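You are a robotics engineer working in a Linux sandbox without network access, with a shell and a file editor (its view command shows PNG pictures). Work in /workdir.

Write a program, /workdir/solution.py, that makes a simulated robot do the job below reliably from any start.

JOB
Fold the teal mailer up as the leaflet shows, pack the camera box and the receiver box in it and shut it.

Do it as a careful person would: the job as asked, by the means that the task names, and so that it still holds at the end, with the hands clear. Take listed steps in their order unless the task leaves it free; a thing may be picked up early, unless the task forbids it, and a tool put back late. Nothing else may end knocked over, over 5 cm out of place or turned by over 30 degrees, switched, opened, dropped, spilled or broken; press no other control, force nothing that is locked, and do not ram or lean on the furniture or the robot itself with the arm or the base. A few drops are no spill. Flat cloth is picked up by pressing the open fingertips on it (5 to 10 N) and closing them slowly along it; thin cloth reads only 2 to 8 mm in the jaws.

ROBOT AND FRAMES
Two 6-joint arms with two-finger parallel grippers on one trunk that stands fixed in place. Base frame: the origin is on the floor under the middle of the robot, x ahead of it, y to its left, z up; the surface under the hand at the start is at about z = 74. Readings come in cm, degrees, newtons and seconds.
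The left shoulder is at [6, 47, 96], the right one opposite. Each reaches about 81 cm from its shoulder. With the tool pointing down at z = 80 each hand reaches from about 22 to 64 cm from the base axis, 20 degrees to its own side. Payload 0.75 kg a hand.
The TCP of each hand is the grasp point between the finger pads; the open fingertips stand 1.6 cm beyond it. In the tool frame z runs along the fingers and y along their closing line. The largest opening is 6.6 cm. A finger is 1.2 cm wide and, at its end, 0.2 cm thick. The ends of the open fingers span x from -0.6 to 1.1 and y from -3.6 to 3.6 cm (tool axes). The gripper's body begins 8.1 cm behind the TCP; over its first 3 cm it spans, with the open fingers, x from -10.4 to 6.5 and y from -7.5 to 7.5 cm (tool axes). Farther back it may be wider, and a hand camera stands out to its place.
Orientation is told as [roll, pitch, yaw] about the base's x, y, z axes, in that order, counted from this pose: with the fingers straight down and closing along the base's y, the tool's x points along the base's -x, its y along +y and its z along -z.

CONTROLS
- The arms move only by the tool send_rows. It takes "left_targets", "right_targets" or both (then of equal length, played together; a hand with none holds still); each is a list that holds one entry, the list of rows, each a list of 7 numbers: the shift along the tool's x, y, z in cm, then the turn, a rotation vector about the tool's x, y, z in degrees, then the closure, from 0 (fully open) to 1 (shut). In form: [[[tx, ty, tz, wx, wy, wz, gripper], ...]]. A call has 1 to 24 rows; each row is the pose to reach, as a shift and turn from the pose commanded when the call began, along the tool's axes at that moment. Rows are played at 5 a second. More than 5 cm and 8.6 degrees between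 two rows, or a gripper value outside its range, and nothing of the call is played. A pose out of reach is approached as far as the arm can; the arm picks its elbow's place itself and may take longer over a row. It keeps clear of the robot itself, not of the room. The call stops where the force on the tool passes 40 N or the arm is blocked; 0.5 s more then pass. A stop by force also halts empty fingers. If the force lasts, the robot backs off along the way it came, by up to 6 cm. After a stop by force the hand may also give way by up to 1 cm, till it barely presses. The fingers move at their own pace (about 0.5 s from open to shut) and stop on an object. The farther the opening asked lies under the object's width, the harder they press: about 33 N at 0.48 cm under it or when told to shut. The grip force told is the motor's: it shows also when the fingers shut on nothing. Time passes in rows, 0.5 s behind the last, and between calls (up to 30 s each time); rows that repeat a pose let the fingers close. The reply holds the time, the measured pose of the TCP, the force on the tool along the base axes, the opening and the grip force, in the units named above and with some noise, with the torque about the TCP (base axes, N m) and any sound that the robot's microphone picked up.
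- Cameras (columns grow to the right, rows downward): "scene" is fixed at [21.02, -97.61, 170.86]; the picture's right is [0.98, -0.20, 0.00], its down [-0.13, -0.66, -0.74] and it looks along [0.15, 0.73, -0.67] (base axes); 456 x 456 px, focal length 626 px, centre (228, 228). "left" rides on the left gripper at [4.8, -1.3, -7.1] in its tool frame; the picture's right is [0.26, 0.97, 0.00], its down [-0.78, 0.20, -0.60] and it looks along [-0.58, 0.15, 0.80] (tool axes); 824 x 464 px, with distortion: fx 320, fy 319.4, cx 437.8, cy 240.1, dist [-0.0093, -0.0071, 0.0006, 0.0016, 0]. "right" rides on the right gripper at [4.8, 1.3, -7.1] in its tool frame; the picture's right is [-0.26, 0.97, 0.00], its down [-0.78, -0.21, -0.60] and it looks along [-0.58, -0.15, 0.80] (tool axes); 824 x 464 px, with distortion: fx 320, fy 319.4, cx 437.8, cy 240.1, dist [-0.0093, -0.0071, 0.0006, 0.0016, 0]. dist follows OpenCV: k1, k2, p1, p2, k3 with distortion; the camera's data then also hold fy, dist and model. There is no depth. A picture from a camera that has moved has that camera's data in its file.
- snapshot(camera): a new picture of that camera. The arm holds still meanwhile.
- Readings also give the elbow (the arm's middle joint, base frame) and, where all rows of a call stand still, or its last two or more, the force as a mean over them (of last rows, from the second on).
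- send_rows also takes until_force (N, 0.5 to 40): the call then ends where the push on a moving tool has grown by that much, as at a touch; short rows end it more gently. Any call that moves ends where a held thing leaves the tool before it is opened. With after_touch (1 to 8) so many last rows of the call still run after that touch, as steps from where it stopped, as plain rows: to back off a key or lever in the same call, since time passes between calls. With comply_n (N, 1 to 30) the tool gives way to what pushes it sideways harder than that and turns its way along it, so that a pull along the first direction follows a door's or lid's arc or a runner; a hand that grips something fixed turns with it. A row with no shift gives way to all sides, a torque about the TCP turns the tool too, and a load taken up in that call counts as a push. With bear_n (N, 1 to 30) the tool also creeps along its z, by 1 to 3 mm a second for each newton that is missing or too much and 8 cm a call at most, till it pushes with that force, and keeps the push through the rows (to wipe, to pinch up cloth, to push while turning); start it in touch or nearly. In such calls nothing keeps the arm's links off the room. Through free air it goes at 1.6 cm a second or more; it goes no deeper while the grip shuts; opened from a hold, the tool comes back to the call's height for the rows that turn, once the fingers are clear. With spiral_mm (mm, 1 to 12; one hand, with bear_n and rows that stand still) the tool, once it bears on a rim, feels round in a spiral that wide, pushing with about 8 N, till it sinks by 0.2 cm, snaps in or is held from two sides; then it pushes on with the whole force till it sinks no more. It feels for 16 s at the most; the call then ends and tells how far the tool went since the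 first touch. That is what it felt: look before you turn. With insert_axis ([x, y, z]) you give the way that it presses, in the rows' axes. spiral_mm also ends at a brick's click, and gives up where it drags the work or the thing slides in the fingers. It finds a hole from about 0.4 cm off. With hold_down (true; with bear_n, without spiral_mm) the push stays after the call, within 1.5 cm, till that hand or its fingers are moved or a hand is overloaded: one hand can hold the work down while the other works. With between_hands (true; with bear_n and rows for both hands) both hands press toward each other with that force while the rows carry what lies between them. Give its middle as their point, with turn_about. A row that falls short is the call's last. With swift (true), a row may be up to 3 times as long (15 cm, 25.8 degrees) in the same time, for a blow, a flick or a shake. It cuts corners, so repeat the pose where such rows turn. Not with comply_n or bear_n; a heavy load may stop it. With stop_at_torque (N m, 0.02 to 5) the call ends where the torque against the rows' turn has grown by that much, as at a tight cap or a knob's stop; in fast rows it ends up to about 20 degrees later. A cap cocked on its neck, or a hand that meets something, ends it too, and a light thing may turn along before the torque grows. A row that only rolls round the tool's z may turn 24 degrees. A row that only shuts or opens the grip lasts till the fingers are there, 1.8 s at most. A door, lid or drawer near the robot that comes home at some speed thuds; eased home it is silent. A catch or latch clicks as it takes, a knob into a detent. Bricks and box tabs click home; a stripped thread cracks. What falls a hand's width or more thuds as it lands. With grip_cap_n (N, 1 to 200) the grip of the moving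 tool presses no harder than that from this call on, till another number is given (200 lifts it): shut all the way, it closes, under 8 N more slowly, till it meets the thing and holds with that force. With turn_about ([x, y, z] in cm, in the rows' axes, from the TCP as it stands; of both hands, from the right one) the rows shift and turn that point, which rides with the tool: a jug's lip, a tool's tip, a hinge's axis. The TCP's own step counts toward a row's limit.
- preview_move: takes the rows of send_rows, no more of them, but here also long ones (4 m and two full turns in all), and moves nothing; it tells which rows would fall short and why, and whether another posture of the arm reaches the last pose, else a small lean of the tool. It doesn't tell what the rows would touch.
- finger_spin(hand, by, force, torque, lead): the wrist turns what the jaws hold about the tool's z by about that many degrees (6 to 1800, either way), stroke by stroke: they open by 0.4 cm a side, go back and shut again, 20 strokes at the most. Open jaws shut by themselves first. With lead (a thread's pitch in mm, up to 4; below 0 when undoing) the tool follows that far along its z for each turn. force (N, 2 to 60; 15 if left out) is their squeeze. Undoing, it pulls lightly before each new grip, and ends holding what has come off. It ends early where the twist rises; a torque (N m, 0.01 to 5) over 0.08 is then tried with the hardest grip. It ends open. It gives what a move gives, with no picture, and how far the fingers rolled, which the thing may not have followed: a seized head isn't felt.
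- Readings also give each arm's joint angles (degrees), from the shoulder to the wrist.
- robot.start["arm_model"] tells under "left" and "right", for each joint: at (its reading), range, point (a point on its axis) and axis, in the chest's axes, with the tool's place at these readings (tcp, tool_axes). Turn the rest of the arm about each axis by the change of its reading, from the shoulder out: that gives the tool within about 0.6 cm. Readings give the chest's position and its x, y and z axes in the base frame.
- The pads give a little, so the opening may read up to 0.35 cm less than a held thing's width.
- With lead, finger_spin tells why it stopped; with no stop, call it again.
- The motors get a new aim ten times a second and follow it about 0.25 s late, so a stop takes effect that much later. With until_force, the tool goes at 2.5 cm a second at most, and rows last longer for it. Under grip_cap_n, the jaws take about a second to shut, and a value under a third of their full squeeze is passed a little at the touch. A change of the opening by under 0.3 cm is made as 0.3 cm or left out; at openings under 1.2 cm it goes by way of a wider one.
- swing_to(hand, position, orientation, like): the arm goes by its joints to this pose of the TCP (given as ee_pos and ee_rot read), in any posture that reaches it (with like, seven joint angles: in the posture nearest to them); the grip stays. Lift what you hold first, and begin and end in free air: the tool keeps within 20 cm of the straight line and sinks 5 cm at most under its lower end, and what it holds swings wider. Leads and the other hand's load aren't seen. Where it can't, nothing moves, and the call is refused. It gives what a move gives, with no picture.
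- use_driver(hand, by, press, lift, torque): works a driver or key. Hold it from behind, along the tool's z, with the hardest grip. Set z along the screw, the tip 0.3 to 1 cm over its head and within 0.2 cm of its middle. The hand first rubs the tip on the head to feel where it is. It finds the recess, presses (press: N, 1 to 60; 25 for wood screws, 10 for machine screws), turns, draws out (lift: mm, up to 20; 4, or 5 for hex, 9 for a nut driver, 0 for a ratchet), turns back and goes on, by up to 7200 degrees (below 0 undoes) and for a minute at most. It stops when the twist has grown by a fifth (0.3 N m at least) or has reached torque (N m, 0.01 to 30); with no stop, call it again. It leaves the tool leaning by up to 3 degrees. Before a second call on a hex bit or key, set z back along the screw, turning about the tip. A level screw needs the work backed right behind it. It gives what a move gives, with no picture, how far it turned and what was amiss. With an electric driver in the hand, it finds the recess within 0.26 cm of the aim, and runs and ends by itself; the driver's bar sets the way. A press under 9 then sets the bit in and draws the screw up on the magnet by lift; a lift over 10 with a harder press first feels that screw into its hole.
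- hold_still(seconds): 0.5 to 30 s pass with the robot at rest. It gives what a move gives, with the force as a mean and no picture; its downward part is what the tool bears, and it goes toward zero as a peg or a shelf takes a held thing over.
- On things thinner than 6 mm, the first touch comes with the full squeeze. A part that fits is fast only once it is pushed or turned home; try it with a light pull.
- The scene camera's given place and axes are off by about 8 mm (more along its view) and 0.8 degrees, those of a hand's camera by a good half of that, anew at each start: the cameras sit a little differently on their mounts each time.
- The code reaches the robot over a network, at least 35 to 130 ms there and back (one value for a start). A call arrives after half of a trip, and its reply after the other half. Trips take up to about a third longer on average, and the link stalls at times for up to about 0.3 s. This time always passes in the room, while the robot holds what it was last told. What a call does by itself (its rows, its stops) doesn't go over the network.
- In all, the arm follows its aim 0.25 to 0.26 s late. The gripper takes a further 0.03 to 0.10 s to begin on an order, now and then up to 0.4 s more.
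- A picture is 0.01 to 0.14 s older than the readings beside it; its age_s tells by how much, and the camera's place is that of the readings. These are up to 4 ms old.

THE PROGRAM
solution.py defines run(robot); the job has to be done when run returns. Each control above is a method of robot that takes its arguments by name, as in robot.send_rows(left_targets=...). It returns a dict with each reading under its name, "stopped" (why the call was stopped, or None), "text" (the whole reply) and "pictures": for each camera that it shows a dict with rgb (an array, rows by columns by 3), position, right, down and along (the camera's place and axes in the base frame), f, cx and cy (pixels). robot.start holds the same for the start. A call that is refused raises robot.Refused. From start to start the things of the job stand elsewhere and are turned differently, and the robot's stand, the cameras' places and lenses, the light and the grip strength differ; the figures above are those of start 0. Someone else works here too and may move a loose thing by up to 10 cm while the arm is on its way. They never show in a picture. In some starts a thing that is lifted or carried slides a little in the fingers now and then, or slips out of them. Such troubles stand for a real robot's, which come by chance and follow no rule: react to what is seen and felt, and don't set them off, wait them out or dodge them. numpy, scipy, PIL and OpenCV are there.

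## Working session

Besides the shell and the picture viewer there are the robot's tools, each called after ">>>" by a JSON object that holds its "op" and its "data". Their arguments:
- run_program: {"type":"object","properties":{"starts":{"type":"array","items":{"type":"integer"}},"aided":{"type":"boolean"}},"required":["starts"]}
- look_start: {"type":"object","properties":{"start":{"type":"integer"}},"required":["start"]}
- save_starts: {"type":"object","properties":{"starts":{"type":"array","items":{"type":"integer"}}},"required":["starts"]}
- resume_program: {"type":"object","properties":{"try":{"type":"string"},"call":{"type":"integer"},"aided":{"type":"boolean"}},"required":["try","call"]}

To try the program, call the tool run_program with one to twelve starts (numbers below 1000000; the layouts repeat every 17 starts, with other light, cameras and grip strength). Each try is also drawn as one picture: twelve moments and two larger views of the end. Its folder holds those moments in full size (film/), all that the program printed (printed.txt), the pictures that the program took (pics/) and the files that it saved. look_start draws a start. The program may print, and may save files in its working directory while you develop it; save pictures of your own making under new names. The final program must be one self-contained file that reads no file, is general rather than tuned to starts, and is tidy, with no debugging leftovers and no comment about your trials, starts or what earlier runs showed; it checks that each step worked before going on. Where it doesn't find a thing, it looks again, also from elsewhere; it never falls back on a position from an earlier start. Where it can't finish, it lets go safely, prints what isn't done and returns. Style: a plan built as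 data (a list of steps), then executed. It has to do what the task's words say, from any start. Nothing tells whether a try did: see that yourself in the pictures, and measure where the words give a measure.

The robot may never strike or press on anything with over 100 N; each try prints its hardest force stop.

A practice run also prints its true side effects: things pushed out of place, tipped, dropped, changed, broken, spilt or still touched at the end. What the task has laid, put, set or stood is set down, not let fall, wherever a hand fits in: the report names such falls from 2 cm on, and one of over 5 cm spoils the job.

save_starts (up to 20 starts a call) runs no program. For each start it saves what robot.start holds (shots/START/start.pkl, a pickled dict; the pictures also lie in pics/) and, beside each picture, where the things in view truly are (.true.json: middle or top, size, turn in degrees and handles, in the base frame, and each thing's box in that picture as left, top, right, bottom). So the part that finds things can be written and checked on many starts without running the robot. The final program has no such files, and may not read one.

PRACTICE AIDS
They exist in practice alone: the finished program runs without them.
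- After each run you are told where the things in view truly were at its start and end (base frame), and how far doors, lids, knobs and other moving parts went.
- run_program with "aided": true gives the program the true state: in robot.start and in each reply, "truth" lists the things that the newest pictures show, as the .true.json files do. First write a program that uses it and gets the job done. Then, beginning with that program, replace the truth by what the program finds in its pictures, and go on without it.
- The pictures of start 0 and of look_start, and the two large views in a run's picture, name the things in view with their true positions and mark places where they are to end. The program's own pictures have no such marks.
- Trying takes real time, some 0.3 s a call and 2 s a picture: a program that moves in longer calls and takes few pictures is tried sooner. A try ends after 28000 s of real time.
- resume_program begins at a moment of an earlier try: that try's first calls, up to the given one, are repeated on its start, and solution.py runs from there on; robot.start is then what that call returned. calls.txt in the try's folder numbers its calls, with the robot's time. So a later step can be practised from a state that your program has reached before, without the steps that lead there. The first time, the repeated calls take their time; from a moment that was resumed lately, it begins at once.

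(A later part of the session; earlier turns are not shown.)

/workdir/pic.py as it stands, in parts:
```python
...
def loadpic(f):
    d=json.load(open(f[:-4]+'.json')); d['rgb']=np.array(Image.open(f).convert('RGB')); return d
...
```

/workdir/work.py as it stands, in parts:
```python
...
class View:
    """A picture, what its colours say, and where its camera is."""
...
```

```bash
cd /workdir && cat src/c_vision.py && cat src/b_model.py
```

```text
# ------------------------------------------------------------------------------------ vision

class View:
    """A picture, what its colours say, and where its camera is."""

    def __init__(self, picture, arm=None):
        self.lens = (picture["f"], picture.get("fy", picture["f"]), picture["cx"] - 0.5, picture["cy"] - 0.5)
        self.distortion = picture.get("dist", np.zeros(5))
        self.origin = np.array(picture["position"], float)
        self.axes = np.array([picture["right"], picture["down"], picture["along"]], float).T
        if arm:
            axes = self.axes @ arm.mount[1].T
            self.joints = arm.invert(self.origin - axes @ arm.mount[0], axes)
            self.origin, self.axes = arm.camera_pose(self.joints)
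        self.rgb = cv2.GaussianBlur(np.asarray(picture["rgb"], np.float32), (0, 0), 0.7)
        red, green, blue = cv2.split(self.rgb)
        self.light = self.rgb.mean(2)
        self.tint = green - red
        self.yellow = (green - blue).clip(0) / (self.light + 20)
        teal = (self.tint > 0.3 * self.light) & (self.tint > 14) & (blue - red > 0.5 * self.tint) & (blue < 1.35 * green)
        plain = (self.tint < 0.15 * self.light) & (self.light > 85)
        self.evidence = teal.astype(np.float32) - plain

    def project(self, points, pose=None):
        origin, axes = pose or (self.origin, self.axes)
        local = (np.asarray(points, float) - origin) @ axes
        depth = np.maximum(local[..., 2], 1e-3)
        x, y = local[..., 0] / depth, local[..., 1] / depth
        k1, k2, p1, p2, k3 = self.distortion
        r = np.minimum(x * x + y * y, 4)
        gain = 1 + k1 * r + k2 * r ** 2 + k3 * r ** 3
        x, y = (x * gain + 2 * p1 * x * y + p2 * (r + 2 * x * x), y * gain + p1 * (r + 2 * y * y) + 2 * p2 * x * y)
        fx, fy, cx, cy = self.lens
        return np.stack([fx * x + cx, fy * y + cy], -1)

    def rays(self, pixels, pose=None):
        fx, fy, cx, cy = self.lens
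        flat = cv2.undistortPoints(np.array(pixels, float).reshape(-1, 1, 2), np.array([[fx, 0, cx], [0, fy, cy], [0, 0, 1]]),
                                   np.array(self.distortion, float))[:, 0]
        return np.c_[flat, np.ones(len(flat))] @ (pose[1] if pose else self.axes).T

    def moved(self, error):
        """The camera's pose after a shift and a turn in its own axes."""
        return self.origin + self.axes @ error[:3], self.axes @ turn(error[3:])


def sample(image, pixels):
    pixels = np.clip(pixels, -9999, 9999).astype(np.float32)
    return cv2.remap(image, pixels[..., 0], pixels[..., 1], cv2.INTER_LINEAR)


def stack_frames(mailer):
    frames = mailer.frames()
    return np.array([frames[name][0] for name in PANELS]), np.array([frames[name][1] for name in PANELS])


def place_points(mailer, owners, points):
    axes, origins = stack_frames(mailer)
    return np.einsum("nij,nj->ni", axes[owners], points) + origins[owners]


def covered(mailer, origin, rays):
    """Which rays from `origin` meet the mailer."""
    turns, origins = stack_frames(mailer)
    starts = np.einsum("pi,pij->pj", origin - origins, turns) - CARD / 2 * EZ
    ways = rays @ turns
    depth = -starts[:, None, 2] / (ways[..., 2] + 1e-9)
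    cells = np.clip(10 * (starts[:, None, :2] + depth[..., None] * ways[..., :2]) + 300.5, 0, 600).astype(int)
    return ((PANEL_MAP[cells[..., 0], cells[..., 1]] == np.arange(1, len(turns) + 1)[:, None]) & (depth > 0)).any(0)


# Edge samples of the mailer matched in a picture: their panels, their points in the flat blank,
# the pixels where they were found and the edges' normals there.
Matches = namedtuple("Matches", "owners points pixels normals")


def match_outline(view, mailer, reach, pose=None):
    """Look for the step from teal to table within `reach` pixels of each edge of the silhouette."""
    origin, axes = pose or (view.origin, view.axes)
    turns, origins = stack_frames(mailer)
    inside_seen = ((origin - origins) * turns[:, :, 2]).sum(1) > CARD / 2
    flat = EDGE_POINT + np.outer(inside_seen[EDGE_OWNER] * CARD, EZ)
    points, outward, along = (place_points(mailer, EDGE_OWNER, flat + 0.05 * step)
                              for step in (0, EDGE_NORMAL, np.cross(EDGE_NORMAL, EZ)))
    pixels = view.project(points, pose)
    normals = (view.project(along, pose) - pixels)[:, ::-1] * vec(-1, 1)
    normals /= np.linalg.norm(normals, axis=1)[:, None] + 1e-9
    normals *= np.sign(((view.project(outward, pose) - pixels) * normals).sum(1))[:, None]
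    steps = np.arange(-reach - 5, reach + 5.1, 0.5)
    lines = pixels[:, None] + normals[:, None] * steps[None, :, None]
    tint, evidence = sample(view.tint, lines), sample(view.evidence, lines)
    drop = tint[:, 8:-12] - tint[:, 12:-8]
    score = np.where((evidence[:, 4:-16] > 0.5) & (evidence[:, 20:] < -0.5), drop, 0)
    rows = np.arange(len(points))
    best = np.argmax(score * np.exp(-0.5 * (steps[10:-10] / reach) ** 2), 1).clip(1, drop.shape[1] - 2)
    a, b, c = drop[rows, best - 1], drop[rows, best], drop[rows, best + 1]
    found = steps[10:-10][best] + 0.5 * np.clip(0.5 * (a - c) / np.minimum(a - 2 * b + c, -1e-3), -1, 1)
    depth = (points - origin) @ axes[:, 2]
    good = (score[rows, best] > 6) & (depth > 2)
    for gap in (0.3, 0.6):
        probes = pixels + normals * (gap * view.lens[0] / np.maximum(depth, 2))[:, None]
        good &= ~covered(mailer, origin, view.rays(np.clip(probes, -200, 1200), pose))
    return Matches(EDGE_OWNER[good], flat[good], (pixels + normals * found[:, None])[good], normals[good])


def misfit(view, matches, points, pose=None):
    """How many pixels each matched edge lies from where `points` would show."""
    return ((view.project(points, pose) - matches.pixels) * matches.normals).sum(1)


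def find_blank(view, centre=(36, 0, 0), shift=24, yaw=90, cell=0.5):
    """The best place of the flat blank near `centre`, and the share of its area that confirms it."""
    half = 32
    span = np.arange(-shift - half, shift + half + cell / 2, cell)
    x, y = np.meshgrid(centre[0] + span, centre[1] + span, indexing="ij")
    grid = np.stack([x, y, np.full_like(x, TABLE + CARD)], -1)
    ground = sample(view.evidence, view.project(grid)) * ((grid - view.origin) @ view.axes[:, 2] > 2)
    size, best = int(2 * half / cell) + 1, (-np.inf, None)
    for angle in centre[2] + np.arange(-yaw, yaw + 1, 2):
        shape = np.zeros((size, size), np.uint8)
        for panel in PANELS.values():
            corners = (np.array(panel.outline) @ rz(angle)[:2, :2].T + half)[:, ::-1] / cell
            cv2.fillPoly(shape, [np.round(corners * 16).astype(np.int32)], 1, shift=4)
        rim = cv2.dilate(shape, np.ones((9, 9), np.uint8)) - shape
        scores = cv2.matchTemplate(ground.astype(np.float32), shape.astype(np.float32) - rim, cv2.TM_CCORR)
        i, j = np.unravel_index(scores.argmax(), scores.shape)
        if scores[i, j] / (shape.sum() + rim.sum()) > best[0]:
            best = (scores[i, j] / (shape.sum() + rim.sum()),
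                    vec(centre[0] - shift + i * cell, centre[1] - shift + j * cell, angle))
    return best[1], best[0]


def locate_camera(view, mailer, start=np.zeros(6), reaches=(24, 12, 6, 3, 3)):
    """The correction of the camera's pose that fits the mailer's outline, and the matches."""
    error = start
    for reach in reaches:
        matches = match_outline(view, mailer, reach, view.moved(error))
        points = place_points(mailer, matches.owners, matches.points)
        if len(points) < 25:
            return None, None
        error, _ = robust_fit(lambda e: misfit(view, matches, points, view.moved(e)),
                              error, start, [2] * 3 + [3] * 3, reach / 3)
    if np.median(np.abs(misfit(view, matches, points, view.moved(error)))) > 0.8:
        return None, None
    return error, matches


def track(views, mailer, unsure=(), steps=(2, 1, 0.5)):
    """Fit the mailer's place and folds to the views.  `unsure` maps panels to the angles worth trying.

    Returns the fitted mailer and the number of edge samples that confirm it."""
    grids = []
    for view in views:
        pixels = np.stack(np.meshgrid(*(np.arange(4, size, 8) for size in view.tint.shape[::-1])), -1).reshape(-1, 2)
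        weights = view.evidence[pixels[:, 1], pixels[:, 0]]
        grids.append((view.origin, view.rays(pixels[weights != 0]), weights[weights != 0]))

    def state(x):
        return Mailer(x[:3], zip(PANELS, x[3:]))

    def overlap(x):
        return sum(weights @ covered(state(x), origin, rays) for origin, rays, weights in grids)

    x, units = np.r_[mailer.place, list(mailer.folds.values())], np.eye(3 + len(PANELS))
    slots = {name: 3 + index for index, name in enumerate(PANELS)}
    for step in steps:
        for name in unsure:
            tries = unsure[name] if step == steps[0] else x[slots[name]] + step * np.arange(-6, 7, 3)
            x = max((x + (angle - x[slots[name]]) * units[slots[name]] for angle in tries), key=overlap)
        best, moves = overlap(x), np.r_[units[:3], -units[:3]] * step * np.r_[1, 1, 3, np.zeros(len(PANELS))]
        for _ in range(12):
            gain, move = max(((overlap(x + move) - best, move) for move in moves), key=lambda pair: pair[0])
            if gain <= 2:
                break
            x, best = x + move, best + gain
    mean = x
    spread = [1, 1, 3] + [5 if name in unsure or mailer.folds[name] else 0.1 for name in PANELS]
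    for reach in (10, 5, 3):
        found = [(view, match_outline(view, state(x), reach)) for view in views]

        def residuals(x):
            return np.concatenate([misfit(view, matches, place_points(state(x), matches.owners, matches.points))
                                   for view, matches in found])

        x, _ = robust_fit(residuals, x, mean, spread, reach / 3, rounds=2)
    x[3:] *= np.array(spread[3:]) > 1
    return state(x), int((np.abs(residuals(x)) < 2).sum())


def stray_share(view, mailer, step=3):
    """The share of the mailer's teal that lies outside the outline that it should have."""
    teal = view.evidence[::step, ::step] > 0
    inside = np.zeros_like(teal)
    inside[teal] = covered(mailer, view.origin, view.rays(step * np.argwhere(teal)[:, ::-1]))
    whole = ndimage.binary_propagation(inside, mask=teal)
    return (whole & ~ndimage.binary_dilation(inside, iterations=2)).sum() / max(whole.sum(), 1)


def fingertip_pixels(views, mount):
    """The two fingertips' corners in pictures of one open hand, whose camera is at `mount`."""
    light = np.percentile([view.rgb.max(2) for view in views], 80, axis=0)
    middle, far = views[0].project([TIP, 100 * EZ], mount)
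    dark = ndimage.binary_opening(light < 0.35 * np.median(light[:100]) + 30)
    labels, _ = ndimage.label(dark)
    fingers = np.argwhere(np.isin(labels, labels[-2:][dark[-2:]]))[:, ::-1].astype(float)
    across = (fingers - middle) @ vec(far[1] - middle[1], middle[0] - far[0])
    tips = []
    for half in (fingers[across > 0], fingers[across < 0]):
        distance = np.linalg.norm(half - far, axis=1)
        tips.append(half[distance < distance.min() + 1].mean(0))
    return np.array(tips)


FINGER_CORNERS = np.array([[0.68, -3.33, 1.55], [0.68, 3.33, 1.55]])


def calibrate(shots, mailer):
    """Fit the arms' joint offsets, their cameras' mounts and the blank's place to pictures of it.

    `shots` lists (view, matches) for each arm.  Returns the typical misfit in pixels."""
    tips = {arm: fingertip_pixels([view for view, _ in own], arm.mount) for arm, own in shots.items()}

    def residuals(x):
        mailer.place, result = x[:3], []
        for (arm, own), values in zip(shots.items(), x[3:].reshape(2, 18)):
            arm.offsets, arm.shift, arm.tool_shift, arm.camera_error = np.split(values, [6, 9, 12])
            result.append((own[0][0].project(FINGER_CORNERS, arm.true_mount()) - tips[arm]).ravel())
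            result += [misfit(view, matches, mailer.to_base(matches.points), arm.camera_pose(view.joints)) / 3
                       for view, matches in own if matches is not None]
        return np.concatenate(result)

    mean = np.r_[mailer.place, np.zeros(36)]
    spread = [3, 3, 5] + 2 * ([1, 1, 1, 2.5, 2.5, 2.5] + [0.3] * 3 + [0.1] * 3 + [0.7] * 3 + [0.5] * 3)
    x = mean
    for scale in (20, 5, 1.5, 0.7):
        x, _ = robust_fit(residuals, x, mean, spread, scale, rounds=2)
    return 3 * np.median(np.abs(residuals(x)))


# ------------------------------------------------------------------------------ the mailer

CARD = 0.3


def arc(x, y, radius, start, end, count):
    return [(x + radius * cos(a), y + radius * sin(a)) for a in np.linspace(start, end, count)]


def mirrored(half):
    return half + [(x, -y) for x, y in reversed(half)]


# A panel of the flat blank: its parent, a point on its crease, the crease's axis, its outline.
Panel = namedtuple("Panel", "parent pivot axis outline")


def blank_panels():
    panels = {
        "floor": Panel(None, (0, 0), EZ, mirrored([(-5.65, 9.33), (5.65, 9.33)])),
        "front": Panel("floor", (-5.65, 0), EY,
                       mirrored(arc(-11.9, 0, 1, 15, 90, 4) + [(-11.9, 8.97), (-5.65, 8.97)])),
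        "back": Panel("floor", (5.65, 0), -EY, mirrored([(5.65, 8.97), (11.95, 8.97)])),
        "lid": Panel("back", (11.95, 0), -EY, mirrored([(11.95, 8.2), (23.0, 8.2)])),
        "tuck": Panel("lid", (23.0, 0), -EY, mirrored([(23.0, 7.7)] + arc(26.55, 5.7, 2, 90, 0, 4))),
    }
    ear = [(5.97, 8.97), (6.03, 13.6), (6.3, 14.15), (10.25, 14.15), (11.55, 11.7), (11.7, 8.97)]
    wing = [(12.1, 8.2), (12.6, 9.75), (13.55, 11.15), (15.05, 12.5), (16.8, 13.55), (20.4, 13.55), (22.15, 8.2)]
    for side in (LEFT, RIGHT):
        for name, parent, crease, outline in (
                ("front ear", "front", 9.0, [(-x, y) for x, y in ear]),
                ("back ear", "back", 9.0, ear),
                ("wing", "lid", 8.17, wing),
                ("outer", "floor", 9.33, [(-5.8, 9.33), (-5.8, 15.63), (5.8, 15.63), (5.8, 9.33)]),
                ("top", ("outer", side), 15.63, [(-5.33, 15.63), (-5.33, 16.3), (5.33, 16.3), (5.33, 15.63)]),
                ("inner", ("top", side), 16.3, [(-5.33, 16.3), (-5.13, 22.43), (5.13, 22.43), (5.33, 16.3)])):
            panels[name, side] = Panel(parent, (0, side * crease), side * EX, [(x, side * y) for x, y in outline])
    return panels


PANELS = blank_panels()
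SIDE_WALL, EARS = ("inner", "top", "outer"), ("front ear", "back ear")
LID_FLAPS = ("lid", "tuck", ("wing", LEFT), ("wing", RIGHT))


class Mailer:
    """Where the mailer lies (x, y, yaw) and how far each panel is folded."""

    def __init__(self, place, folds=None):
        self.place = np.array(place, float)
        self.folds = {name: 0.0 for name in PANELS} if folds is None else dict(folds)

    @property
    def axes(self):
        return rz(self.place[2])

    def to_base(self, points):
        return np.asarray(points, float) @ self.axes.T + vec(*self.place[:2], TABLE)

    def from_base(self, points):
        return (np.asarray(points, float) - vec(*self.place[:2], TABLE)) @ self.axes

    def frames(self):
        """For each panel, the turn and shift that take the flat blank's points to the base frame."""
        frames = {None: (self.axes, vec(*self.place[:2], TABLE))}
        for name, panel in PANELS.items():
            axes, origin = frames[panel.parent]
            pivot, index = vec(*panel.pivot, CARD / 2), int(np.abs(panel.axis).argmax())
            folded = axes @ axis_turn(index, panel.axis[index] * self.folds[name])
            frames[name] = folded, origin + (axes - folded) @ pivot
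        return frames


def edge_samples(outline, step=0.6, margin=0.3):
    """Points along an outline, and the outward normal at each."""
    corners = np.array(outline, float)
    following = np.roll(corners, -1, 0)
    sense = np.sign((corners[:, 0] * following[:, 1] - corners[:, 1] * following[:, 0]).sum())
    points, normals = [], []
    for a, b in zip(corners, following):
        length = np.linalg.norm(b - a)
        count = int((length - 2 * margin) / step + 1) if length > 2 * margin else 0
        along = (b - a) / length
        for k in range(count):
            points.append((a + b) / 2 + along * step * (k - (count - 1) / 2))
            normals.append(sense * vec(along[1], -along[0]))
    return np.array(points), np.array(normals)


def all_edges():
    """Samples of all panels' outlines: the panel of each, its point and its normal in the flat blank."""
    samples = [edge_samples(panel.outline) for panel in PANELS.values()]
    owners = np.concatenate([[index] * len(points) for index, (points, _) in enumerate(samples)])
    return (owners, *(np.pad(np.concatenate(part), ((0, 0), (0, 1))) for part in zip(*samples)))


def panel_map():
    """The flat blank as a raster of millimetres that holds each panel's number, from 1 on."""
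    raster = np.zeros((601, 601), np.uint8)
    for index, panel in enumerate(PANELS.values()):
        cv2.fillPoly(raster, [np.round(10 * np.array(panel.outline)[:, ::-1] + 300).astype(np.int32)], index + 1)
    return raster


EDGE_OWNER, EDGE_POINT, EDGE_NORMAL = all_edges()
PANEL_MAP = panel_map()
```

```bash
cd /workdir && cat harness.py && cat tl.py && cat t24.py && cat runs/103_start28/out.txt | cut -c1-250
```

```text
import pickle,sys,os,time,warnings,traceback
warnings.simplefilter('ignore')
import work
from work import *
np.set_printoptions(precision=2,suppress=True,linewidth=200)
Top=[c for c in vars(work).values() if isinstance(c,type) and issubclass(c,Worker)][-1]
def out(*a):
    with open('out.txt','a') as f: print(*a,file=f)
SH={'left outer wall':'Lo','left wall top':'Lt','left inner wall':'Li','right outer wall':'Ro','right wall top':'Rt','right inner wall':'Ri','left front ear':'LFe','right front ear':'RFe','left back ear':'LBe','right back ear':'RBe','front wall':'F','back wall':'B','lid':'Lid','tuck flap':'T','left lid wing':'Lw','right lid wing':'Rw'}
KEY={'F':'front','B':'back','Lid':'lid','T':'tuck'}
for p,s in (('L',1),('R',-1)): KEY.update({p+k:(n,s) for k,n in dict(o='outer',t='top',i='inner',Fe='front ear',Be='back ear',w='wing').items()})
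SHORT={v:k for k,v in KEY.items()}
KNOWN={'stops so far','stopped','text','clock','chest position','chest axes','truth','pictures'}|{h+'_'+k for h in ('left','right') for k in ('ee_pos','ee_rot','force','mean force','torque','gripper_width','finger_force','joint angles','elbow')}
class Proxy:
    def __init__(s,r): s.r=r; s.start=r.start; s.Refused=r.Refused; s.n=0; s.A={}; s.m=None; s.things={}; s.fresh=set(); s.see(r.start); s.job=None
    def see(s,r):
        s.clock=r.get('clock',getattr(s,'clock',0)); s.fresh=set()
        for t in r.get('truth',[]):
            if t['name']=='teal mailer': s.m=t
            elif 'now' in t: s.A[SH[t['name'][12:]]]=t['now']; s.fresh.add(SH[t['name'][12:]])
            else:
                o=s.things.get(t['name']); s.things[t['name']]=t
                if o and 'centre' in t and np.linalg.norm(np.subtract(t['centre'],o['centre']))>1 and 'box' in t['name']: out('   moved',s.n,t['name'],t['centre'],t.get('yaw'),t.get('tilt'))
        if s.m:
            M=Mailer((*s.m['centre'][:2],s.m['yaw']+90)); T={SH[t['name'][12:]]:t for t in r.get('truth',[]) if 'now' in t}
            for w,e,C in (('B',1,('Lid','LBe','RBe')),('F',-1,('LFe','RFe'))):
                E=[]
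                for c in C:
                    if w in s.fresh or c not in T or (E and 'Lid' in T and w=='B'): continue
                    p=M.from_base(T[c]['centre']); a=T[c]['now']
                    own=np.degrees(np.arctan2(5.5*sin(a),6.3+5.5*cos(a)) if c=='Lid' else np.arctan2(2.47*sin(a),3.06))
                    E.append(np.degrees(np.arctan2(p[2]-.15,e*p[0]-5.65))-own)
                if E and abs(np.mean(E)-s.A.get(w,0))>2.5 and s.m['tilt']<1: s.A[w]=round(float(np.mean(E)),1)
    def __getattr__(s,k):
        def f(**kw):
            r=getattr(s.r,k)(**kw); s.n+=1; s.see(r)
            if k!="preview_move":
              for kk,v in r.items():
                if kk not in KNOWN and 'allow a turn' not in kk and v: out('   NOTE',s.n,kk,':',str(v)[:100])
            if r.get('stopped'): out('   STOP',s.n,r['stopped'])
            if k=='send_rows' and s.job:
                with open('log.pkl','ab') as f: pickle.dump(dict(n=s.n,clock=s.clock,A=dict(s.A),m=s.m,arms={a.name:(a.aim,a.slack,a.trim,a.push,np.delete(r[a.name+'_joint angles'],2),r[a.name+'_force'],a.name+'_targets' in kw) for a in s.job.arms.values()}),f)
            return r
        return f
class Dev(Top):
    last={}
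    def note(s,tag,side=None,tip=None):
        p=s.robot; t=''
        if side:
            a=s.arms[side]; r=s.body.reply; M=vec(1,side,1); tip=TIP if tip is None else tip
            t='%s tip%s e%s F%s w%.2f/%.0f'%(a.name[0],np.round(s.tip_at(side,tip),1),np.round(M*(s.mailer.axes.T@(a.at()-a.aimed().point)),1),np.round(M*(s.mailer.axes.T@r[a.name+'_force'])).astype(int),r[a.name+'_gripper_width'],r[a.name+'_finger_force'])
        now={k:round(v) for k,v in p.A.items()}
        if p.m: now['M']=(*p.m['centre'],p.m['yaw']+90,p.m['tilt'])
        out(p.n,tag,t,' '.join('%s=%s'%(k,str(v).replace(' ','')) for k,v in now.items() if v!=s.last.get(k,0))); s.last=now
    def truth(s):
        """aided: take the mailer's state from the truth"""
        p=s.robot
        if p.m is None: return
        new=vec(*p.m['centre'][:2],p.m['yaw']+90)
        if not hasattr(s,'dtruth'): s.dtruth=s.mailer.place-new
        if np.abs((new+s.dtruth-s.mailer.place)/[1,1,5]).max()>.12: s.mailer.place=new+s.dtruth
        for k,v in p.A.items(): s.mailer.folds[KEY[k]]=v
    def look(s,*sides,**k):
        before=Mailer(s.mailer.place,s.mailer.folds); t=time.process_time(); n=super().look(*sides,**k); p=s.robot
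        pickle.dump(dict(mailer=before,k=k,A=dict(p.A),m=p.m,views=[(v.rgb.astype(np.uint8),v.lens,v.distortion,v.origin,v.axes) for v in s.views]),open('look_%d.pkl'%p.n,'wb'))
        tr='' if not p.m else np.round(s.mailer.place-vec(*p.m['centre'][:2],p.m['yaw']+90),1)
        out(p.n,'look',np.round(s.mailer.place,1),'d',tr,'n',n,'s',np.round([stray_share(v,s.mailer) for v in s.views],2),' '.join('%s=%.0f/%.0f'%(SHORT[k],v,p.A.get(SHORT[k],-99)) for k,v in s.mailer.folds.items() if v),'%.1fs'%(time.process_time()-t))
        return n
    def mark(s,name):
        s.views=None
        p=s.robot; s.robot=s.body.robot=None
        pickle.dump((s.__dict__,p.n,p.A,p.m,p.things),open('mark_%s.pkl'%name,'wb')); s.robot=s.body.robot=p
        out('MARK',name,'call',p.n,'t=%.0f'%p.clock,' '.join('%s=%.0f'%(k,p.A[k]) for k in SH.values() if abs(p.A.get(k,0))>=1.5))
def begin(robot,mark=None):
    p=Proxy(robot)
    if mark and (robot.start.get('clock',0)>1 or type(robot).__name__=='Fake'):
        run,name=mark.split(':'); j=Dev.__new__(Dev)
        j.__dict__,p.n,p.A,p.m,p.things=pickle.load(open('/workdir/runs/%s/mark_%s.pkl'%(run,name),'rb'))
        j.robot=j.body.robot=p; j.resumed=True; j.body.take(j.body.reply)
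    else: j=Dev(p); j.resumed=False
    p.job=j
    if type(robot).__name__=='Fake': robot.attach(j)
    return j
def guarded(f):
    def run(robot):
        try: f(robot)
        except Exception as e:
            if type(robot).__name__=='Fake': raise
            out('EXC',repr(e)[:300],[(x.name,x.lineno) for x in traceback.extract_tb(e.__traceback__)][1:])
    return run
def readlog(f):
    L=[]
    with open(f,'rb') as h:
        while True:
            try: L.append(pickle.load(h))
            except EOFError: return L
def steps(j,first=0,last=99):
    work.print=lambda *a: out('RETRY',*a)
    for i,st in list(enumerate(PLAN))[first:last+1]:
        out('##',i,st.what)
        if not j.carry_out(st): out('EXC gave up'); return
        j.mark('s%d'%i)
from harness import *
def loadlook(f):
    d=pickle.load(open(f,'rb')); V=[]
    for rgb,lens,dist,o,ax in d['views']:
        v=View(dict(rgb=rgb,f=lens[0],fy=lens[1],cx=lens[2]+.5,cy=lens[3]+.5,dist=dist,position=o,right=ax[:,0],down=ax[:,1],along=ax[:,2])); V.append(v)
    d['views']=V; return d
def show(d,m,n,tag=''):
    print(tag,'d',np.round(m.place-vec(*d['m']['centre'][:2],d['m']['yaw']+90),1),'n',n,' '.join('%s=%.0f/%.0f'%(SHORT[k],v,d['A'].get(SHORT[k],-99)) for k,v in m.folds.items() if v))
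from tl import *
from PIL import Image
def overlay(v,m,col=(255,0,0)):
    im=v.rgb.astype(np.uint8).copy(); F=m.frames()
    for n,p in PANELS.items():
        P=np.c_[np.array(p.outline),np.full(len(p.outline),.15)]@F[n][0].T+F[n][1]
        cv2.polylines(im,[np.round(v.project(P)).astype(np.int32)],True,col,1)
    return im
if __name__=='__main__':
  rows=[]
  for f in ('100_start7/look_496','090_start6/look_461'):
    d=loadlook('runs/%s.pkl'%f); m=d['mailer']; m.folds.update(lid=90,tuck=90)
    print([v.origin for v in d['views']],m.place)
    rows.append(np.hstack([overlay(v,m) for v in d['views']]))
  Image.fromarray(np.vstack(rows)).save('pics/lidcheck.png')
## 0 find the flat mailer
43 cal 0.22 share 0.58 [[0, 0, 0, 0, 0, 0], [0, 0, 0, 0, 0, 0]]  M=(35.5,3.8,74.1,31.0,0)
RETRY Trouble at 'find the flat mailer': the pictures of the flat mailer do not agree.
94 cal 0.38 share 0.58 [[0, 0, 0, 0, 0, 0], [0, 0, 0, 0, 0, 0]]  
RETRY Trouble at 'find the flat mailer': the pictures of the flat mailer do not agree.
145 cal 0.31 share 0.58 [[0, 0, 0, 0, 0, 0], [0, 0, 0, 0, 0, 0]]  
RETRY Trouble at 'find the flat mailer': the pictures of the flat mailer do not agree.
EXC gave up
```

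```bash
cd /workdir && ls runs/103_start28/pics | head -30; cat pic.py; cat mont.py; ls shots | tr '\n' ' '
```

```text
000_left.json
000_left.png
000_right.json
000_right.png
000_scene.json
000_scene.png
004_scene.json
004_scene.png
008_left.json
008_left.png
012_left.json
012_left.png
016_left.json
016_left.png
020_left.json
020_left.png
023_left.json
023_left.png
027_left.json
027_left.png
032_right.json
032_right.png
036_right.json
036_right.png
040_right.json
040_right.png
044_right.json
044_right.png
047_right.json
047_right.png
from harness import *
import json
from PIL import Image
def loadpic(f):
    d=json.load(open(f[:-4]+'.json')); d['rgb']=np.array(Image.open(f).convert('RGB')); return d
def jobof(mark):
    r,n=mark.split(':'); return pickle.load(open('/workdir/runs/%s/mark_%s.pkl'%(r,n),'rb'))[0]
#!/usr/bin/env python3
"""mont.py out cols scale files... (file:x0,y0,x1,y1 crops)"""
import sys
from PIL import Image, ImageDraw
out,cols,sc=sys.argv[1],int(sys.argv[2]),float(sys.argv[3])
ims=[]
for f in sys.argv[4:]:
    crop=None
    if ':' in f: f,c=f.split(':'); crop=tuple(map(int,c.split(',')))
    im=Image.open(f).convert('RGB')
    if crop: im=im.crop(crop)
    im=im.resize((int(im.width*sc),int(im.height*sc)),Image.LANCZOS)
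    ImageDraw.Draw(im).text((3,3),f.split('/')[-1][:-4],fill=(255,0,0))
    ims.append(im)
w=max(i.width for i in ims); h=max(i.height for i in ims)
M=Image.new('RGB',(w*cols,h*((len(ims)+cols-1)//cols)))
for k,i in enumerate(ims): M.paste(i,(w*(k%cols),h*(k//cols)))
M.save('/workdir/pics/'+out+'.png')
0 1 10 11 12 13 14 15 16 2 3 4 5 6 7 8 9 
```

```bash
cd /workdir && P=runs/103_start28/pics; python3 mont.py s28 3 0.55 $P/004_scene.png $P/008_left.png $P/020_left.png $P/032_right.png $P/044_right.png $P/000_left.png && python3 -c "
from pic import *
for f in ('004_scene','008_left','020_left','032_right'):
    d=loadpic('runs/103_start28/pics/%s.png'%f); v=View(d)
    print(f,[ (round(float((v.evidence==k).mean()),2), np.median(v.rgb[v.evidence==k],0)) for k in (1,0,-1)])
"
```

```text
004_scene [(0.43, array([113.88, 211.65, 254.24], dtype=float32)), (0.57, array([ 45.8 , 100.87, 147.29], dtype=float32)), (0.0, array([nan, nan, nan], dtype=float32))]
008_left [(0.25, array([ 83.05, 156.39, 156.71], dtype=float32)), (0.4, array([30.85, 31.72, 31.23], dtype=float32)), (0.35, array([194.14, 195.17, 195.21], dtype=float32))]
020_left [(0.33, array([ 78.58, 150.36, 151.16], dtype=float32)), (0.34, array([33.45, 35.65, 35.02], dtype=float32)), (0.33, array([218.68, 220.45, 222.31], dtype=float32))]
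032_right [(0.09, array([106.01, 194.87, 193.45], dtype=float32)), (0.33, array([41.18, 41.72, 40.85], dtype=float32)), (0.57, array([251.01, 251.37, 250.41], dtype=float32))]
```

View /workdir/pics/s28.png

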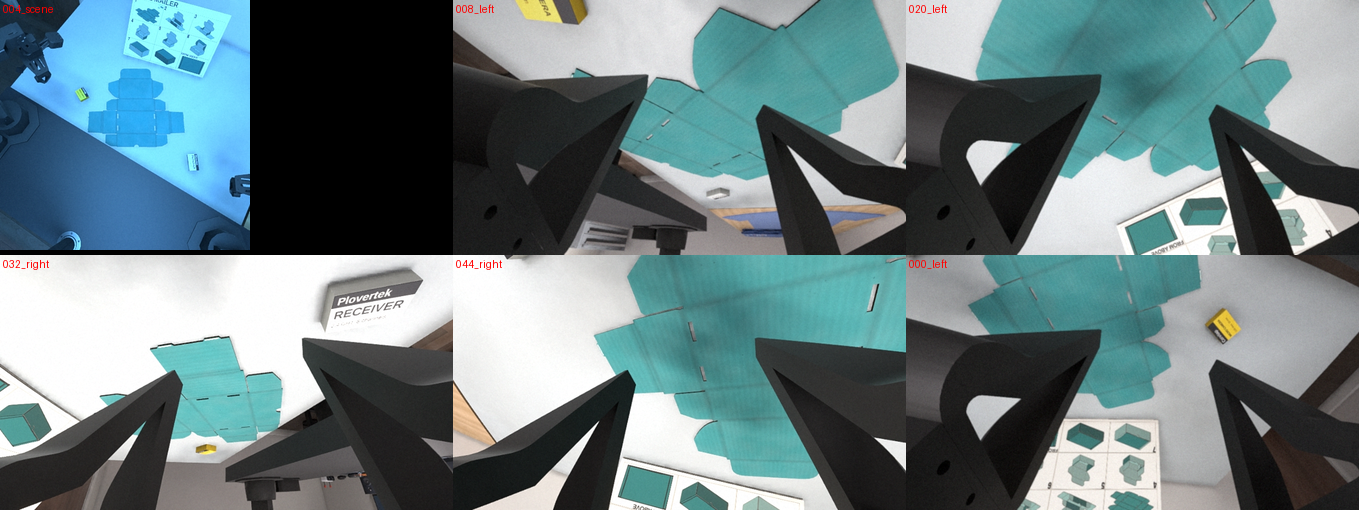

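>>> {"op": "save_starts", "data": {"starts": [28,200,201,202,203,204,205,206,207,208,209,210,211,212,213,214,215,216,217,218]}}

```text
shots/28: start.pkl, pics/000_scene.true.json, pics/000_right.true.json, pics/000_left.true.json
shots/200: start.pkl, pics/000_scene.true.json, pics/000_right.true.json, pics/000_left.true.json
shots/201: start.pkl, pics/000_scene.true.json, pics/000_right.true.json, pics/000_left.true.json
shots/202: start.pkl, pics/000_scene.true.json, pics/000_right.true.json, pics/000_left.true.json
shots/203: start.pkl, pics/000_scene.true.json, pics/000_right.true.json, pics/000_left.true.json
shots/204: start.pkl, pics/000_scene.true.json, pics/000_right.true.json, pics/000_left.true.json
shots/205: start.pkl, pics/000_scene.true.json, pics/000_right.true.json, pics/000_left.true.json
shots/206: start.pkl, pics/000_scene.true.json, pics/000_right.true.json, pics/000_left.true.json
shots/207: start.pkl, pics/000_scene.true.json, pics/000_right.true.json, pics/000_left.true.json
shots/208: start.pkl, pics/000_scene.true.json, pics/000_right.true.json, pics/000_left.true.json
shots/209: start.pkl, pics/000_scene.true.json, pics/000_right.true.json, pics/000_left.true.json
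shots/210: start.pkl, pics/000_scene.true.json, pics/000_right.true.json, pics/000_left.true.json
shots/211: start.pkl, pics/000_scene.true.json, pics/000_right.true.json, pics/000_left.true.json
shots/212: start.pkl, pics/000_scene.true.json, pics/000_right.true.json, pics/000_left.true.json
shots/213: start.pkl, pics/000_scene.true.json, pics/000_right.true.json, pics/000_left.true.json
shots/214: start.pkl, pics/000_scene.true.json, pics/000_right.true.json, pics/000_left.true.json
shots/215: start.pkl, pics/000_scene.true.json, pics/000_right.true.json, pics/000_left.true.json
shots/216: start.pkl, pics/000_scene.true.json, pics/000_right.true.json, pics/000_left.true.json
shots/217: start.pkl, pics/000_scene.true.json, pics/000_right.true.json, pics/000_left.true.json
shots/218: start.pkl, pics/000_scene.true.json, pics/000_right.true.json, pics/000_left.true.json
```

>>> {"op": "save_starts", "data": {"starts": [219,220,221,222,223,224,225,226,227,228,229,230,231,232,233,234,235,236,237,238]}}

```text
shots/219: start.pkl, pics/000_scene.true.json, pics/000_right.true.json, pics/000_left.true.json
shots/220: start.pkl, pics/000_scene.true.json, pics/000_right.true.json, pics/000_left.true.json
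shots/221: start.pkl, pics/000_scene.true.json, pics/000_right.true.json, pics/000_left.true.json
shots/222: start.pkl, pics/000_scene.true.json, pics/000_right.true.json, pics/000_left.true.json
shots/223: start.pkl, pics/000_scene.true.json, pics/000_right.true.json, pics/000_left.true.json
shots/224: start.pkl, pics/000_scene.true.json, pics/000_right.true.json, pics/000_left.true.json
shots/225: start.pkl, pics/000_scene.true.json, pics/000_right.true.json, pics/000_left.true.json
shots/226: start.pkl, pics/000_scene.true.json, pics/000_right.true.json, pics/000_left.true.json
shots/227: start.pkl, pics/000_scene.true.json, pics/000_right.true.json, pics/000_left.true.json
shots/228: start.pkl, pics/000_scene.true.json, pics/000_right.true.json, pics/000_left.true.json
shots/229: start.pkl, pics/000_scene.true.json, pics/000_right.true.json, pics/000_left.true.json
shots/230: start.pkl, pics/000_scene.true.json, pics/000_right.true.json, pics/000_left.true.json
shots/231: start.pkl, pics/000_scene.true.json, pics/000_right.true.json, pics/000_left.true.json
shots/232: start.pkl, pics/000_scene.true.json, pics/000_right.true.json, pics/000_left.true.json
shots/233: start.pkl, pics/000_scene.true.json, pics/000_right.true.json, pics/000_left.true.json
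shots/234: start.pkl, pics/000_scene.true.json, pics/000_right.true.json, pics/000_left.true.json
shots/235: start.pkl, pics/000_scene.true.json, pics/000_right.true.json, pics/000_left.true.json
shots/236: start.pkl, pics/000_scene.true.json, pics/000_right.true.json, pics/000_left.true.json
shots/237: start.pkl, pics/000_scene.true.json, pics/000_right.true.json, pics/000_left.true.json
shots/238: start.pkl, pics/000_scene.true.json, pics/000_right.true.json, pics/000_left.true.json
```

>>> {"op": "save_starts", "data": {"starts": [239,240,241,242,243,244,245,246,247,248,249,250,251,252,253,254,255,256,257,258]}}

```text
shots/239: start.pkl, pics/000_scene.true.json, pics/000_right.true.json, pics/000_left.true.json
shots/240: start.pkl, pics/000_scene.true.json, pics/000_right.true.json, pics/000_left.true.json
shots/241: start.pkl, pics/000_scene.true.json, pics/000_right.true.json, pics/000_left.true.json
shots/242: start.pkl, pics/000_scene.true.json, pics/000_right.true.json, pics/000_left.true.json
shots/243: start.pkl, pics/000_scene.true.json, pics/000_right.true.json, pics/000_left.true.json
shots/244: start.pkl, pics/000_scene.true.json, pics/000_right.true.json, pics/000_left.true.json
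shots/245: start.pkl, pics/000_scene.true.json, pics/000_right.true.json, pics/000_left.true.json
shots/246: start.pkl, pics/000_scene.true.json, pics/000_right.true.json, pics/000_left.true.json
shots/247: start.pkl, pics/000_scene.true.json, pics/000_right.true.json, pics/000_left.true.json
shots/248: start.pkl, pics/000_scene.true.json, pics/000_right.true.json, pics/000_left.true.json
shots/249: start.pkl, pics/000_scene.true.json, pics/000_right.true.json, pics/000_left.true.json
shots/250: start.pkl, pics/000_scene.true.json, pics/000_right.true.json, pics/000_left.true.json
shots/251: start.pkl, pics/000_scene.true.json, pics/000_right.true.json, pics/000_left.true.json
shots/252: start.pkl, pics/000_scene.true.json, pics/000_right.true.json, pics/000_left.true.json
shots/253: start.pkl, pics/000_scene.true.json, pics/000_right.true.json, pics/000_left.true.json
shots/254: start.pkl, pics/000_scene.true.json, pics/000_right.true.json, pics/000_left.true.json
shots/255: start.pkl, pics/000_scene.true.json, pics/000_right.true.json, pics/000_left.true.json
shots/256: start.pkl, pics/000_scene.true.json, pics/000_right.true.json, pics/000_left.true.json
shots/257: start.pkl, pics/000_scene.true.json, pics/000_right.true.json, pics/000_left.true.json
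shots/258: start.pkl, pics/000_scene.true.json, pics/000_right.true.json, pics/000_left.true.json
```

```bash
cd /workdir && python3 - <<'E'
from PIL import Image, ImageDraw
import glob
S=[28]+list(range(200,259))
M=Image.new('RGB',(12*125,5*125))
for k,s in enumerate(S):
    im=Image.open(f'shots/{s}/pics/000_scene.png').convert('RGB').resize((125,125)); ImageDraw.Draw(im).text((2,112),str(s),fill=(255,0,0)); M.paste(im,(125*(k%12),125*(k//12)))
M.save('pics/scenes.png')
M=Image.new('RGB',(12*130,10*74))
for k,s in enumerate(S):
  for j,c in enumerate(('left','right')):
    im=Image.open(f'shots/{s}/pics/000_{c}.png').convert('RGB').resize((130,73)); ImageDraw.Draw(im).text((2,62),str(s),fill=(255,0,0)); M.paste(im,(130*((2*k+j)%12),74*((2*k+j)//12)))
M.save('pics/hands.png')
E
cat src/f_pack.py
```

```text
# ------------------------------------------------------------------------------------ packing

# A box to pack: the hand on its side, its length, width and height, how far to that side it goes,
# the share of its print that must be seen, and the print on its top as rectangles (x0, x1, y0, y1, brightness against the table, yellowness).
Box = namedtuple("Box", "side size berth sure print")
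BOXES = {
    "camera box": Box(LEFT, (5.8, 4.6, 2.0), 2.8, 0.36, [
        (-2.9, 2.9, -2.3, 0.92, 1.0, 0.9), (-2.9, 2.9, 0.92, 2.3, 0.42, 0), (-2.6, 1.1, 1.35, 2.0, 0.75, 0),
        (-2.6, 2.4, -0.25, 0.25, 0.8, 0.75)]),
    "receiver box": Box(RIGHT, (7.2, 4.2, 1.9), 3.0, 0.5, [
        (-3.6, 3.6, -2.1, 0.84, 1.35, 0), (-3.6, 3.6, 0.84, 2.1, 0.42, 0), (-3.2, 1.4, 1.15, 1.75, 0.85, 0),
        (-3.2, 3.0, -0.45, 0.45, 0.9, 0), (-3.2, 2.0, -1.5, -1.1, 1.15, 0)]),
}
SEEK = [(21, 31, 0), (27, 21, -40), (27, 44, 40), (36, 34, 0)]
PARKING = (36, 43, 0)
IN_TRAY = tool(0, 12, 180)


def find_box(view, box, centre, radius, cell=0.2):
    """The place (x, y, yaw) within `radius` of `centre` where the view best shows the box's top,
    and the share of its print that is seen there."""
    def details(image):
        return cv2.GaussianBlur(image, (0, 0), 0.15 / cell) - cv2.GaussianBlur(image, (0, 0), 1.0 / cell)

    def square(half):
        span = np.arange(-int(half / cell), int(half / cell) + 1) * cell
        return np.stack(np.meshgrid(span, span, [0], indexing="ij"), -1)[:, :, 0]

    x, y, _ = np.moveaxis(square(8), -1, 0)
    pattern = np.zeros((*x.shape, 2), np.float32)
    for x0, x1, y0, y1, brightness, yellowness in box.print:
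        pattern[(x0 < x) & (x < x1) & (y0 < y) & (y < y1)] = np.log(brightness), yellowness
    pattern = details(pattern)[np.abs(x[:, 0]) < box.size[0] / 2 + 0.5][:, np.abs(y[0]) < box.size[1] / 2 + 0.5]
    marks = np.dstack([np.log(view.light + 5), view.yellow])
    grid, best = square(radius + 6), (-np.inf, None)
    for yaw in range(0, 180, 4):
        points = grid @ rz(yaw).T + vec(*centre[:2], TABLE + box.size[2])
        seen = details(sample(marks, view.project(points)))
        for turned in (pattern, pattern[::-1, ::-1]):
            scores = 1 - cv2.matchTemplate(seen, turned, cv2.TM_SQDIFF) / (pattern ** 2).sum()
            places = points[len(pattern) // 2:, pattern.shape[1] // 2:][:len(scores), :scores.shape[1]]
            scores[np.linalg.norm(places[..., :2] - centre[:2], axis=2) > radius] = -1
            if scores.max() > best[0]:
                best = scores.max(), vec(*places[np.unravel_index(scores.argmax(), scores.shape)][:2], yaw)
    return best[1], best[0]


def area_in_tray(view, box, mailer, cell=0.25):
    """How many square centimetres of the box's own colour the view shows within the tray."""
    grid = np.stack(np.meshgrid(np.arange(-5, 5, cell), np.arange(-8, 8, cell), [CARD + box.size[2]]), -1)[:, :, 0]
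    pixels = view.project(mailer.to_base(grid))
    light, tint, yellow = (sample(image, pixels) for image in (view.light, view.tint, view.yellow))
    return ((light > 60) & (tint < 0.15 * light) & ((yellow > 0.35) == (box.print[0][5] > 0))).sum() * cell ** 2


def box_grip(place, height, opening=None, push=0):
    """A grip across a box at (x, y, yaw), with the bulk of the hand away from the robot."""
    return goal((*place[:2], TABLE + height), tool(180 + wrap(place[2], 180), 12, 180), opening, push=-push * EZ)


class Packer(Folder):
    carried = ()

    def hover(self, box, place, height):
        arm, over = self.arms[box.side], box_grip(place, height)
        self.body.sweep({arm: arm.solve(over.point - over.axes @ TIP, over.axes)}, OPEN)

    def see_box(self, box, centre, radius):
        """The box's place as its hand's camera shows it, or None."""
        self.robot.hold_still(seconds=0.5)
        place, share = find_box(self.hand_view(box.side), box, centre, radius)
        self.note("box %s %.2f" % (place.round(1), share))
        return place if share > box.sure else None

    def find(self, box):
        mirror = vec(1, box.side, box.side)
        for spot in SEEK:
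            self.hover(box, mirror * spot, 22)
            place = self.see_box(box, mirror * (35, 30, 0), 26)
            if place is not None:
                return place
        raise Trouble("a box is not in sight")

    def check_hold(self, box):
        if abs(self.arms[box.side].width - box.size[1]) > 0.45:
            raise Trouble("a box is not in the jaws")

    def pick(self, box, place):
        arm = self.arms[box.side]
        for _ in range(4):
            self.hover(box, place, 9)
            expected, place = place, self.see_box(box, place, 11)
            if place is None:
                place = self.find(box)
            elif np.linalg.norm((place - expected)[:2]) < 1.5:
                break
        else:
            raise Trouble("a box does not stay where it was seen")
        self.body.move({arm: [box_grip(place, 3)]}, dwell=1)
        self.body.settle(arm)
        self.body.move({arm: [box_grip(place, 0.45), box_grip(place, 0.45, box.size[1] - 0.6)]}, step=1, dwell=4)
        self.note("grip", box.side)
        self.check_hold(box)
        self.body.move({arm: [box_grip(place, 2.5)]})

    def park(self, name):
        """Set a box down out of the way of the folding, unless it lies there already."""
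        box = BOXES[name]
        arm, place = self.arms[box.side], self.find(box)
        if box.side * place[1] < PARKING[1] - 5:
            self.pick(box, place)
            place = vec(1, box.side, 1) * PARKING
            self.body.move({arm: [box_grip(place, 2.5)]}, dwell=1)
            self.check_hold(box)
            self.body.move({arm: [box_grip(place, 0.45, push=2)]}, step=0.7, dwell=1)
            self.body.move({arm: [box_grip(place, 0.45, OPEN)]}, dwell=3)
            self.body.move({arm: [box_grip(place, 8)]})
        self.rest(box.side)

    def lies_in_tray(self, box):
        self.approach({box.side: goal((-1.5, box.berth, 12), IN_TRAY, OPEN)}, above=0)
        self.robot.hold_still(seconds=0.5)
        area = area_in_tray(self.hand_view(box.side), box, self.mailer)
        self.note("area %.1f" % area)
        self.go(box.side, goal((-4, 22, 13), IN_TRAY))
        return area > 8

    def pack(self, name):
        box = BOXES[name]
        side, arm = box.side, self.arms[box.side]

        def berth(x, height, opening=None, push=0):
            return goal((x, box.berth, height), IN_TRAY, opening, push=-push * EZ)

        if name in self.carried and self.lies_in_tray(box):
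            return self.rest(side)
        self.pick(box, self.find(box))
        self.carried += (name,)
        self.rise(side, by=(0, 0, 3))
        self.approach({side: goal((-2, 26, 5), IN_TRAY)}, above=0.5)
        self.go(side, goal((-1, 18, 5), IN_TRAY), goal((-1, 14, 9), IN_TRAY), berth(-1, 9), berth(0.2, 7.5), dwell=1)
        self.body.settle(arm)
        self.check_hold(box)
        self.go(side, berth(0.2, 2), berth(0.2, 0.75, push=2), step=0.7, dwell=1)
        self.note("down", side)
        self.go(side, berth(0.2, 0.75, box.size[1] + 0.8), dwell=3)
        self.go(side, berth(0, 4), berth(-1.5, 10))
        if not self.lies_in_tray(box):
            raise Trouble("the %s is not seen in the tray" % name)
        self.rest(side)
```

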